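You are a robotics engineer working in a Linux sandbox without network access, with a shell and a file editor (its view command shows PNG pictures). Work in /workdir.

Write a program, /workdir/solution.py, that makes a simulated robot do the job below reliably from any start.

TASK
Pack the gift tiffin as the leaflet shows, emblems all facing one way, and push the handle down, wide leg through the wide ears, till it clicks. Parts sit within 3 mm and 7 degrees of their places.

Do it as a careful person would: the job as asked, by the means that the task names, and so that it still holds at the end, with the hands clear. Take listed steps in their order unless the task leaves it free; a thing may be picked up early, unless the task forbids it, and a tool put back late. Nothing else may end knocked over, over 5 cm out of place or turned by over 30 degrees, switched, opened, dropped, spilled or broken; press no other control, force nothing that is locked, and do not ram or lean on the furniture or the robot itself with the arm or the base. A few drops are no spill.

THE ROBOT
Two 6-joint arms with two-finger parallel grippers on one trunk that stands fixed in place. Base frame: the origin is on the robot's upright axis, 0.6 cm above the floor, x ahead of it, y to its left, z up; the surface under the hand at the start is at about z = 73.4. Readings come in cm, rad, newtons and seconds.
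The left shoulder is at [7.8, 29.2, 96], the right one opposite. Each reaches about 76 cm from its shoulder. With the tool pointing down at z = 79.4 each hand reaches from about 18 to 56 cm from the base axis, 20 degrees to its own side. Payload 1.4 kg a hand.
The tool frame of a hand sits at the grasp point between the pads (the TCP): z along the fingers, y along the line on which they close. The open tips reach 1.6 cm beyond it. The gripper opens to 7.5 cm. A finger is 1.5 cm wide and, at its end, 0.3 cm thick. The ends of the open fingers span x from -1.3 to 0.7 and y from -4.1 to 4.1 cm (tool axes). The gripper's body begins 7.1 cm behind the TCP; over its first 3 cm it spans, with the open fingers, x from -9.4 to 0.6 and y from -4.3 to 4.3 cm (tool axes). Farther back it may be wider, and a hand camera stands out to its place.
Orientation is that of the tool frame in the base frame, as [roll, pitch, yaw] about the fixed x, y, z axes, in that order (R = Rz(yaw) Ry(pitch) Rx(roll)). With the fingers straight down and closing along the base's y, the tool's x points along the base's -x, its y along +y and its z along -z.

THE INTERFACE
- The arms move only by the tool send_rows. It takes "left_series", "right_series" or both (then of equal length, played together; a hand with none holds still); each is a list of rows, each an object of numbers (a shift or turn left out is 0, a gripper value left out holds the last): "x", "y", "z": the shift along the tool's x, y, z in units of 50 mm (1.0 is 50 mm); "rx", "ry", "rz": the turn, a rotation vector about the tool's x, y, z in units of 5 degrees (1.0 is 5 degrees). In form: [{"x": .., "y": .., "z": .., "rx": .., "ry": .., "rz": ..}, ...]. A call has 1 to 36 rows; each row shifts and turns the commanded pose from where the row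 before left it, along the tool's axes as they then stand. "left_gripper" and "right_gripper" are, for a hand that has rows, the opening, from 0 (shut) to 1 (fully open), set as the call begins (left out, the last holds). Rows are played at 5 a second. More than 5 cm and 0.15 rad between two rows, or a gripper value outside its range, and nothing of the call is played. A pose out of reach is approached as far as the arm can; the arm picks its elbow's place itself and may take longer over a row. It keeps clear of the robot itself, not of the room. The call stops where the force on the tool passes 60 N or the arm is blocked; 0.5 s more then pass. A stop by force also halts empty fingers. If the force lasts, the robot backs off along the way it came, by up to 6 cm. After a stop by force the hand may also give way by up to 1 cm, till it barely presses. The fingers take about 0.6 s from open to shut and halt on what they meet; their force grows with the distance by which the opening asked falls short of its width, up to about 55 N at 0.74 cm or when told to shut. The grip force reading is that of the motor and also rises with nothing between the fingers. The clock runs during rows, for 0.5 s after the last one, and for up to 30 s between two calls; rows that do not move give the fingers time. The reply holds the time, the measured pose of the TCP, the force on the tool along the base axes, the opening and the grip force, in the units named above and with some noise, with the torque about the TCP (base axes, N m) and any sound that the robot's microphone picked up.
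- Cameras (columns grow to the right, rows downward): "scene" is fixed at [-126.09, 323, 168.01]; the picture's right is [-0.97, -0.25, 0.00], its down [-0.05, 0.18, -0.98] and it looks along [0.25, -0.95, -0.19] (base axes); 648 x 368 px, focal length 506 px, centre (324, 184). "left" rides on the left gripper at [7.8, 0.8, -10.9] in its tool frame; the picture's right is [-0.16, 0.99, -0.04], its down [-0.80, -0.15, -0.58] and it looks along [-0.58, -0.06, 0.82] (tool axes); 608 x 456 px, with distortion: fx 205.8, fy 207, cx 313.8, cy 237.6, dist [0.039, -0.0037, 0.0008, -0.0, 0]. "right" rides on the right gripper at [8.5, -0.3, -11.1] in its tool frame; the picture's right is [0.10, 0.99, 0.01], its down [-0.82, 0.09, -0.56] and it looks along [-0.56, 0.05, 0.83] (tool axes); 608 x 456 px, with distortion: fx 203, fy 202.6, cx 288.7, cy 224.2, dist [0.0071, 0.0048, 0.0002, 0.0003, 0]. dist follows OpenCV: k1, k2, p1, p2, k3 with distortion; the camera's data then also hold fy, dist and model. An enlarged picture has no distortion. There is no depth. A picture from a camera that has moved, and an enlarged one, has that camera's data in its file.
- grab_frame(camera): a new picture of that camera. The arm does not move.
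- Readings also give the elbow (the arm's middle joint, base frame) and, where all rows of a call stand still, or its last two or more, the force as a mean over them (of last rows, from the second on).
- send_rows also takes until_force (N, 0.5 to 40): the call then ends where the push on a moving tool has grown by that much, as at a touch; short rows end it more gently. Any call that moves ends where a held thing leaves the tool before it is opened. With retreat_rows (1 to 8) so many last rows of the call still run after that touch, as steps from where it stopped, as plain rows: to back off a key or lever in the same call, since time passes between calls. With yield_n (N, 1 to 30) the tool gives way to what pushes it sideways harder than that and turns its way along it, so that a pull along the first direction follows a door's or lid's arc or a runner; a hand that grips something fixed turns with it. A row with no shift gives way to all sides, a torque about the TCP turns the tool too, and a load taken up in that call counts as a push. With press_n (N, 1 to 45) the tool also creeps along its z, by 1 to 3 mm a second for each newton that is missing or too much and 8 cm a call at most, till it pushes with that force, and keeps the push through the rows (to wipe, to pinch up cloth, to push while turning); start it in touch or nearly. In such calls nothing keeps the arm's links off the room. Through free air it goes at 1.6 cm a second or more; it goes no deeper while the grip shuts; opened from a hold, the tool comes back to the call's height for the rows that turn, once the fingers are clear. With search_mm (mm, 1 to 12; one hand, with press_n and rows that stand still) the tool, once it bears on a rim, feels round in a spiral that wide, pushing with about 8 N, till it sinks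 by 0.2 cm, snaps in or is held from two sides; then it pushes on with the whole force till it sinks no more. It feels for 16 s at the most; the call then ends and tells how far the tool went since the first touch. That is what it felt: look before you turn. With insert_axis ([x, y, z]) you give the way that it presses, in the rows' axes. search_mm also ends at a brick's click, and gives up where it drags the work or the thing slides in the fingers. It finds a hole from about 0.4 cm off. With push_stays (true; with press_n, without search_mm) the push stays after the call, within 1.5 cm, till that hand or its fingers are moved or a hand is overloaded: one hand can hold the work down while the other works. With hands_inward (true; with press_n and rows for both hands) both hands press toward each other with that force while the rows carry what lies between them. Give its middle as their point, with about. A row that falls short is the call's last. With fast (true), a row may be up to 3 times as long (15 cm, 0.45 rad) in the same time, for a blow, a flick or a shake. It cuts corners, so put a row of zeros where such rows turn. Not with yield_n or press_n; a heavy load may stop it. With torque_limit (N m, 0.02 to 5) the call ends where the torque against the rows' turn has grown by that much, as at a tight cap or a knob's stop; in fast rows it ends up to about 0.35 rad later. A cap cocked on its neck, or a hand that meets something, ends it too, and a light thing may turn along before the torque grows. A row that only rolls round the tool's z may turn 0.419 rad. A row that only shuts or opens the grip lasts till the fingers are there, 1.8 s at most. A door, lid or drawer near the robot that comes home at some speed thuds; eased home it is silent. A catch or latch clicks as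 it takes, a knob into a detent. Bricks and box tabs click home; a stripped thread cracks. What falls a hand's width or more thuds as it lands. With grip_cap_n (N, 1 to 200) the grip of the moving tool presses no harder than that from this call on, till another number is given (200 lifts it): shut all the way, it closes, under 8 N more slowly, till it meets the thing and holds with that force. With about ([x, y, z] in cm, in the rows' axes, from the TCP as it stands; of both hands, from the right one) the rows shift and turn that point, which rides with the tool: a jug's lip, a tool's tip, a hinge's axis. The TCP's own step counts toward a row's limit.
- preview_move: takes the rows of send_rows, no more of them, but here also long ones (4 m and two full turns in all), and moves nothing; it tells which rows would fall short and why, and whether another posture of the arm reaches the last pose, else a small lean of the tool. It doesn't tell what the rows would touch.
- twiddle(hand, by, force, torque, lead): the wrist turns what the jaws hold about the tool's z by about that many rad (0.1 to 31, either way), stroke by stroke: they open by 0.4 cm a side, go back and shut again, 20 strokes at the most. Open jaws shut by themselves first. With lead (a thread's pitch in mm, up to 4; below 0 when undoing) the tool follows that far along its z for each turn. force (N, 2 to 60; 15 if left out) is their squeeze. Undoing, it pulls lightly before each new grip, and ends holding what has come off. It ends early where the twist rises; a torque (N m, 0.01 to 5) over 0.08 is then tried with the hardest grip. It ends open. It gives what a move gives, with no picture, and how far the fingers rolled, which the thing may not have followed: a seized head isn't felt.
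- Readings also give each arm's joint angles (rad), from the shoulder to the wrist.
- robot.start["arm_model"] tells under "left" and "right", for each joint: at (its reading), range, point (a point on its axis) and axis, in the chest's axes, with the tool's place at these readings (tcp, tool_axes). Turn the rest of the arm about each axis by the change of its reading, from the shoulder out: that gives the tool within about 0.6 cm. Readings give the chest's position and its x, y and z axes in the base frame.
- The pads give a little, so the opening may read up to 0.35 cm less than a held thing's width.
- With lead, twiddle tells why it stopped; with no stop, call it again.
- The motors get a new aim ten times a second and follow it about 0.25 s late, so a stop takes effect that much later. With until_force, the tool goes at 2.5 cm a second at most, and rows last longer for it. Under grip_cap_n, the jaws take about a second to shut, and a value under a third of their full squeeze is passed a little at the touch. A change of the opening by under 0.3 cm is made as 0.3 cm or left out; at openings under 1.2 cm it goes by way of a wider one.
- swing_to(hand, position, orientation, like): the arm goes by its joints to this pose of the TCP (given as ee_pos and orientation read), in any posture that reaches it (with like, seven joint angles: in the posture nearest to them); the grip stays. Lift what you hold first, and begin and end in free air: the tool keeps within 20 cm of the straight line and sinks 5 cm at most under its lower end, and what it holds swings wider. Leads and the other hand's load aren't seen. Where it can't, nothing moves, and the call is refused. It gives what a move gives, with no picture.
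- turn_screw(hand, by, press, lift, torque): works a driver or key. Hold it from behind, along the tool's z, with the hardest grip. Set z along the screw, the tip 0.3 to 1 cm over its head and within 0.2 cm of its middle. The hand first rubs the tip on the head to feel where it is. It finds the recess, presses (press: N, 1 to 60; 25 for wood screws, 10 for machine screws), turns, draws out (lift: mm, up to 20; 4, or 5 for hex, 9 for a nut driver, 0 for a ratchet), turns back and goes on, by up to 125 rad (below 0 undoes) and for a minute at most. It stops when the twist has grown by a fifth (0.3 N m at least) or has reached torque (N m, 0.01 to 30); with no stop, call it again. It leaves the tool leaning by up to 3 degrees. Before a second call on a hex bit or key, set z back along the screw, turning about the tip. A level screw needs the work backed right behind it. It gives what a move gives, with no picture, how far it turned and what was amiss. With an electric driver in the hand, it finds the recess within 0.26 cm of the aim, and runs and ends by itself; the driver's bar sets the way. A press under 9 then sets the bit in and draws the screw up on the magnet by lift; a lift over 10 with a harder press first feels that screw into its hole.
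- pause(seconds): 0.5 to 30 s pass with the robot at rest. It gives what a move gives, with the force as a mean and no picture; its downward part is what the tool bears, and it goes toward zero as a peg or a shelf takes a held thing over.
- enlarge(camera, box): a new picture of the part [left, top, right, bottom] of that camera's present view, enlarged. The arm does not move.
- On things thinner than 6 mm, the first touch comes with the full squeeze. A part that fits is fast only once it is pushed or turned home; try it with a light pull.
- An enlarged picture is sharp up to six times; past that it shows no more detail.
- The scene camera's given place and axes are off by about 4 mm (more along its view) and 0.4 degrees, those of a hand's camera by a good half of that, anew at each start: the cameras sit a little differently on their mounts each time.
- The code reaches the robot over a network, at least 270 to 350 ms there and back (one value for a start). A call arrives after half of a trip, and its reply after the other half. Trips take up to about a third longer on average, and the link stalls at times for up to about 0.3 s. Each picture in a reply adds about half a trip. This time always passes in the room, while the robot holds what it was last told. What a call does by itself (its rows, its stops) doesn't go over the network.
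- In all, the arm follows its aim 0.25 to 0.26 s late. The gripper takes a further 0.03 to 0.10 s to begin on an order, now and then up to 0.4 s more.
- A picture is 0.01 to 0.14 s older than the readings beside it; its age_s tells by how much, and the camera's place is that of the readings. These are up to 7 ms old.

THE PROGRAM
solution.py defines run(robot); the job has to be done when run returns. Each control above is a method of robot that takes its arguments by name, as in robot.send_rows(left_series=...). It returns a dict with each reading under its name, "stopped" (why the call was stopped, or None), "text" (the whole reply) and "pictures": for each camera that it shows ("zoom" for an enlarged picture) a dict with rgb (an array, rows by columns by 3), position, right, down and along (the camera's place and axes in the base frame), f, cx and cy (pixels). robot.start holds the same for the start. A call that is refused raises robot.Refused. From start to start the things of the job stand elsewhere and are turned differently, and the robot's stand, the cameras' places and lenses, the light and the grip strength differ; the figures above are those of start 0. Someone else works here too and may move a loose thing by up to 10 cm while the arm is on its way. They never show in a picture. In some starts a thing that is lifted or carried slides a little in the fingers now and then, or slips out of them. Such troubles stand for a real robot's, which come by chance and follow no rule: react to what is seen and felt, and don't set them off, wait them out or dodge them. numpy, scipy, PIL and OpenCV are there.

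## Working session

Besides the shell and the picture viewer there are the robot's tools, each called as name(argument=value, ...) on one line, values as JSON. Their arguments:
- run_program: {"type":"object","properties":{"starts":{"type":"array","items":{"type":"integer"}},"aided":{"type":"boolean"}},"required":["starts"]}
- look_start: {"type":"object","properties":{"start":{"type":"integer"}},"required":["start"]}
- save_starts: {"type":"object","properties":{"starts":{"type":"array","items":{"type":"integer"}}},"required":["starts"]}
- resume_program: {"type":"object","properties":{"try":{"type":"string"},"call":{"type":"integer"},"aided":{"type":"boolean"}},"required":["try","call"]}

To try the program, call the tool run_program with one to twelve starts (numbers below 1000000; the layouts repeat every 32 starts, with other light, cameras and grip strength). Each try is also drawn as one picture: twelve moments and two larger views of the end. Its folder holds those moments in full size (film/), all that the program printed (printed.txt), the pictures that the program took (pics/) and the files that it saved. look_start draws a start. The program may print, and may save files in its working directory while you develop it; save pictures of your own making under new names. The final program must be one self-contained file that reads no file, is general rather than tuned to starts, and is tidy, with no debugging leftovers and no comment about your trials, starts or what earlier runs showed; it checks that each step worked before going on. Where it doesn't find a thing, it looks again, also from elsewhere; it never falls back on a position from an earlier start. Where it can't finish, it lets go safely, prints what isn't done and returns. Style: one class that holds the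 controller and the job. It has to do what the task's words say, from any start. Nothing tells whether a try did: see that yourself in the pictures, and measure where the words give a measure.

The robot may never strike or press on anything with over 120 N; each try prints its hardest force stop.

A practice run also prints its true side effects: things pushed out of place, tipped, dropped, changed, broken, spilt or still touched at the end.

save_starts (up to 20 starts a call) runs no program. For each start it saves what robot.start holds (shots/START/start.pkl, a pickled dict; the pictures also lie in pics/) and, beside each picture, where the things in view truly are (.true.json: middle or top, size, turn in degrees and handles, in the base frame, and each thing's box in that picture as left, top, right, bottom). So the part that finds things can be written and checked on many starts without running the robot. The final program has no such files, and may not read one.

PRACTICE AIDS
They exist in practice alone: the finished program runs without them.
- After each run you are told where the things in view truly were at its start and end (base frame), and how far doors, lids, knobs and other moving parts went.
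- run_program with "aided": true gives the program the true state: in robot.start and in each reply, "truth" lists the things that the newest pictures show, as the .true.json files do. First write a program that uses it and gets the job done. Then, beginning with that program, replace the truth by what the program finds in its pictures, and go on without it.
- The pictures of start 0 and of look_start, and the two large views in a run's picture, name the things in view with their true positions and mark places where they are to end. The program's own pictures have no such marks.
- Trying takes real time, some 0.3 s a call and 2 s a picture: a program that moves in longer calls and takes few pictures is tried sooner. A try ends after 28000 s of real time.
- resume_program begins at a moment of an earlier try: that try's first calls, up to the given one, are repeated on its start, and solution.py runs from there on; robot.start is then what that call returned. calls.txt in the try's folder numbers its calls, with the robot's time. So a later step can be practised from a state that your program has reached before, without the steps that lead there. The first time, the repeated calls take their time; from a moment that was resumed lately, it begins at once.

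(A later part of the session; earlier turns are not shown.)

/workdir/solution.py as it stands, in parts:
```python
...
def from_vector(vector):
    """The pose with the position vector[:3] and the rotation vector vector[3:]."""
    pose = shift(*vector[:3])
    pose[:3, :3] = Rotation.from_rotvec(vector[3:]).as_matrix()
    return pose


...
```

View /workdir/v/a.png

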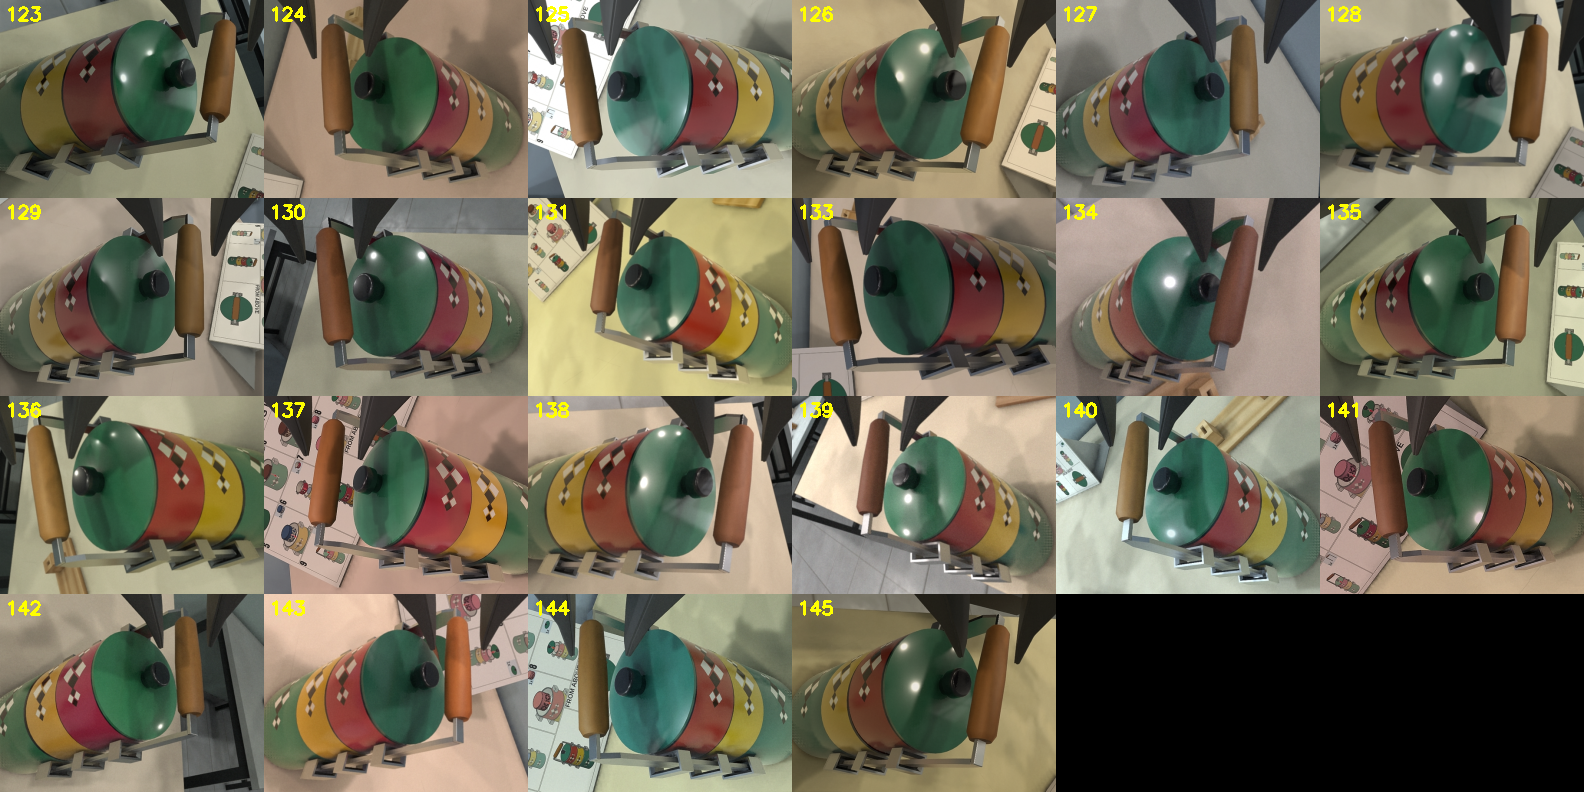

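```bash
cd /workdir && export OMP_NUM_THREADS=1 && cmp solution.py runs/045_start145/solution.py && echo same && python3 - <<'E'
import glob,cv2,numpy as np,json
# start: (stack x, y, deep tin middle z, tubs missing from the end list: 1 upper choco, 2 cheese, 3 jam)
S={114:(39.5,-5.1,78.1,[1,2]),115:(36.4,-10.3,78.1,[1,3]),120:(29.8,24.8,77.9,[1,2]),123:(41.4,5.3,77.4,[2]),124:(36.1,15.7,78.3,[2]),
   126:(38.6,8.0,78.4,[1]),133:(33.6,15.5,78.0,[1,2]),139:(34.9,-10.8,76.8,[2]),140:(34.2,-4.4,78.0,[1])}
tiles=[]
for s,(x,y,z,want) in S.items():
    d=glob.glob('runs/04[345]_start%d'%s)[0];groups=[[]]
    for p in sorted(glob.glob(d+'/pics/*zoom.json')):
        c=np.array(json.load(open(p))['position'])
        r=np.hypot(c[0]-x,c[1]-y)
        if r<8 and c[2]>z+17: groups[-1].append(p)
        elif r>13 and groups[-1]: groups.append([])
    groups=[g for g in groups if g]
    print(s,[g[-1].split('/')[-1][:3] for g in groups])
    row=[]
    for g in groups[:7]:
        im=cv2.imread(g[-1][:-4]+'png')[::-1,::-1];k=170/max(im.shape[:2])
        im=cv2.resize(im,None,fx=k,fy=k,interpolation=cv2.INTER_AREA)
        t=np.zeros((140,170,3),np.uint8);im=im[max(0,(len(im)-140)//2):][:140];t[:im.shape[0],:im.shape[1]]=im
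        cv2.putText(t,'%d/%s'%(s,g[-1].split('/')[-1][:3]),(3,14),0,.45,(0,255,255),1);row.append(t)
    tiles.append(np.hstack(row+[0*t]*(7-len(row))))
cv2.imwrite('v/a.png',np.vstack(tiles))
E
```

```text
same
114 ['123', '216', '278', '360', '429']
115 ['112', '142', '244', '304']
120 ['166', '175', '211', '300', '376']
123 ['114', '150', '270', '342']
124 ['153', '213', '273', '329']
126 ['158', '195', '258', '347']
133 ['140', '172', '238', '301']
139 ['152', '210', '299', '363']
140 ['119', '155', '216', '280', '344']
```

View /workdir/v/a.png

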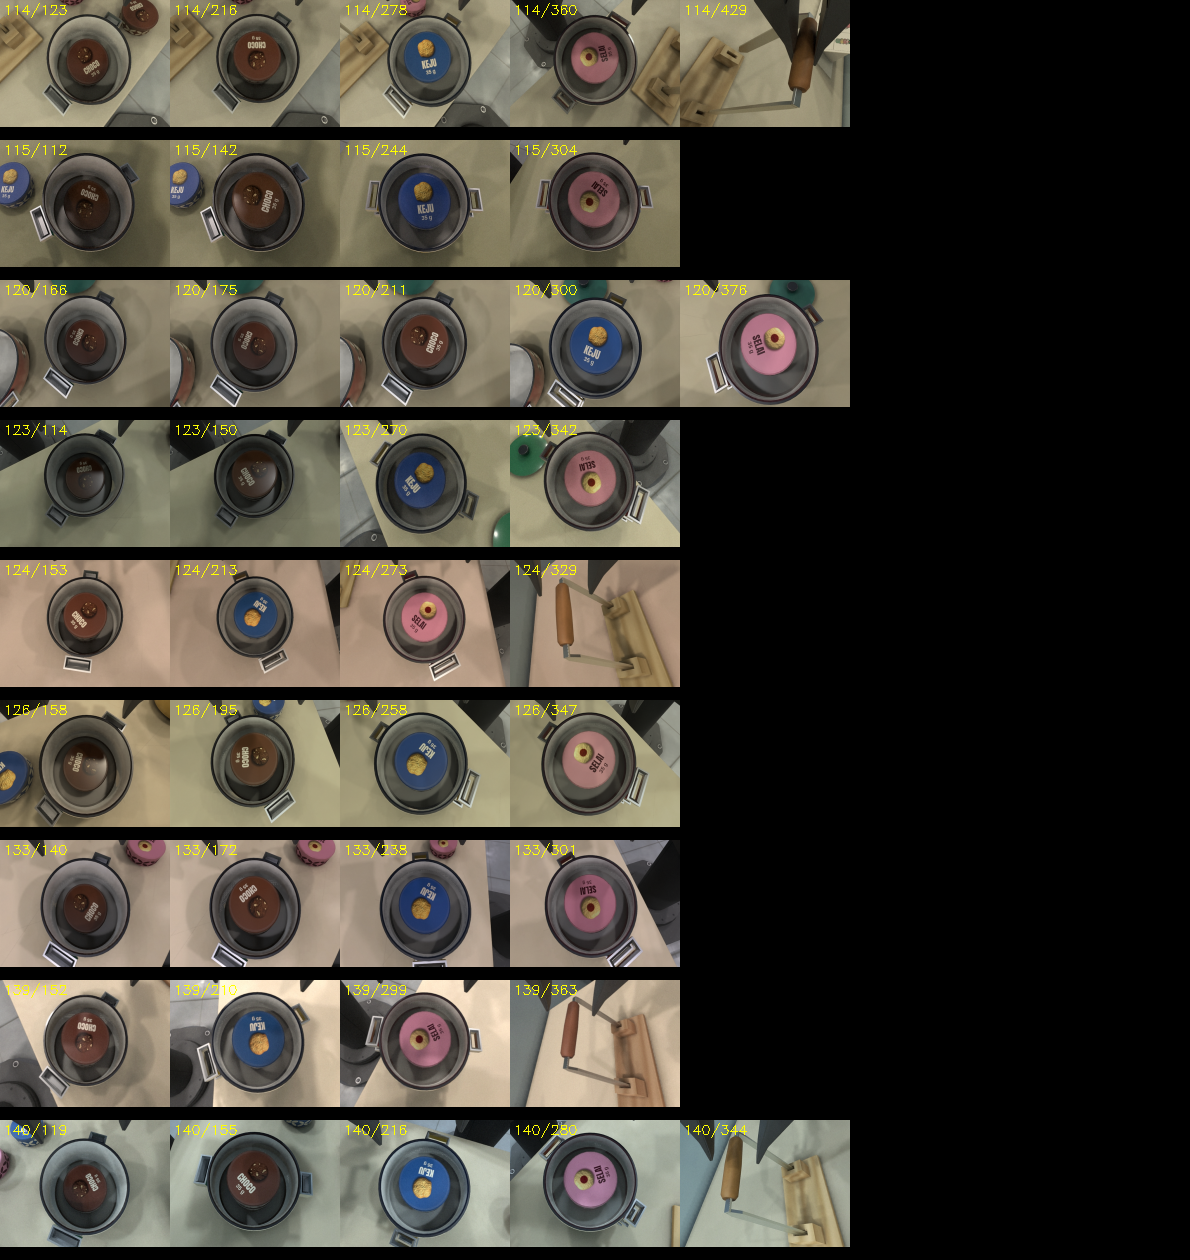

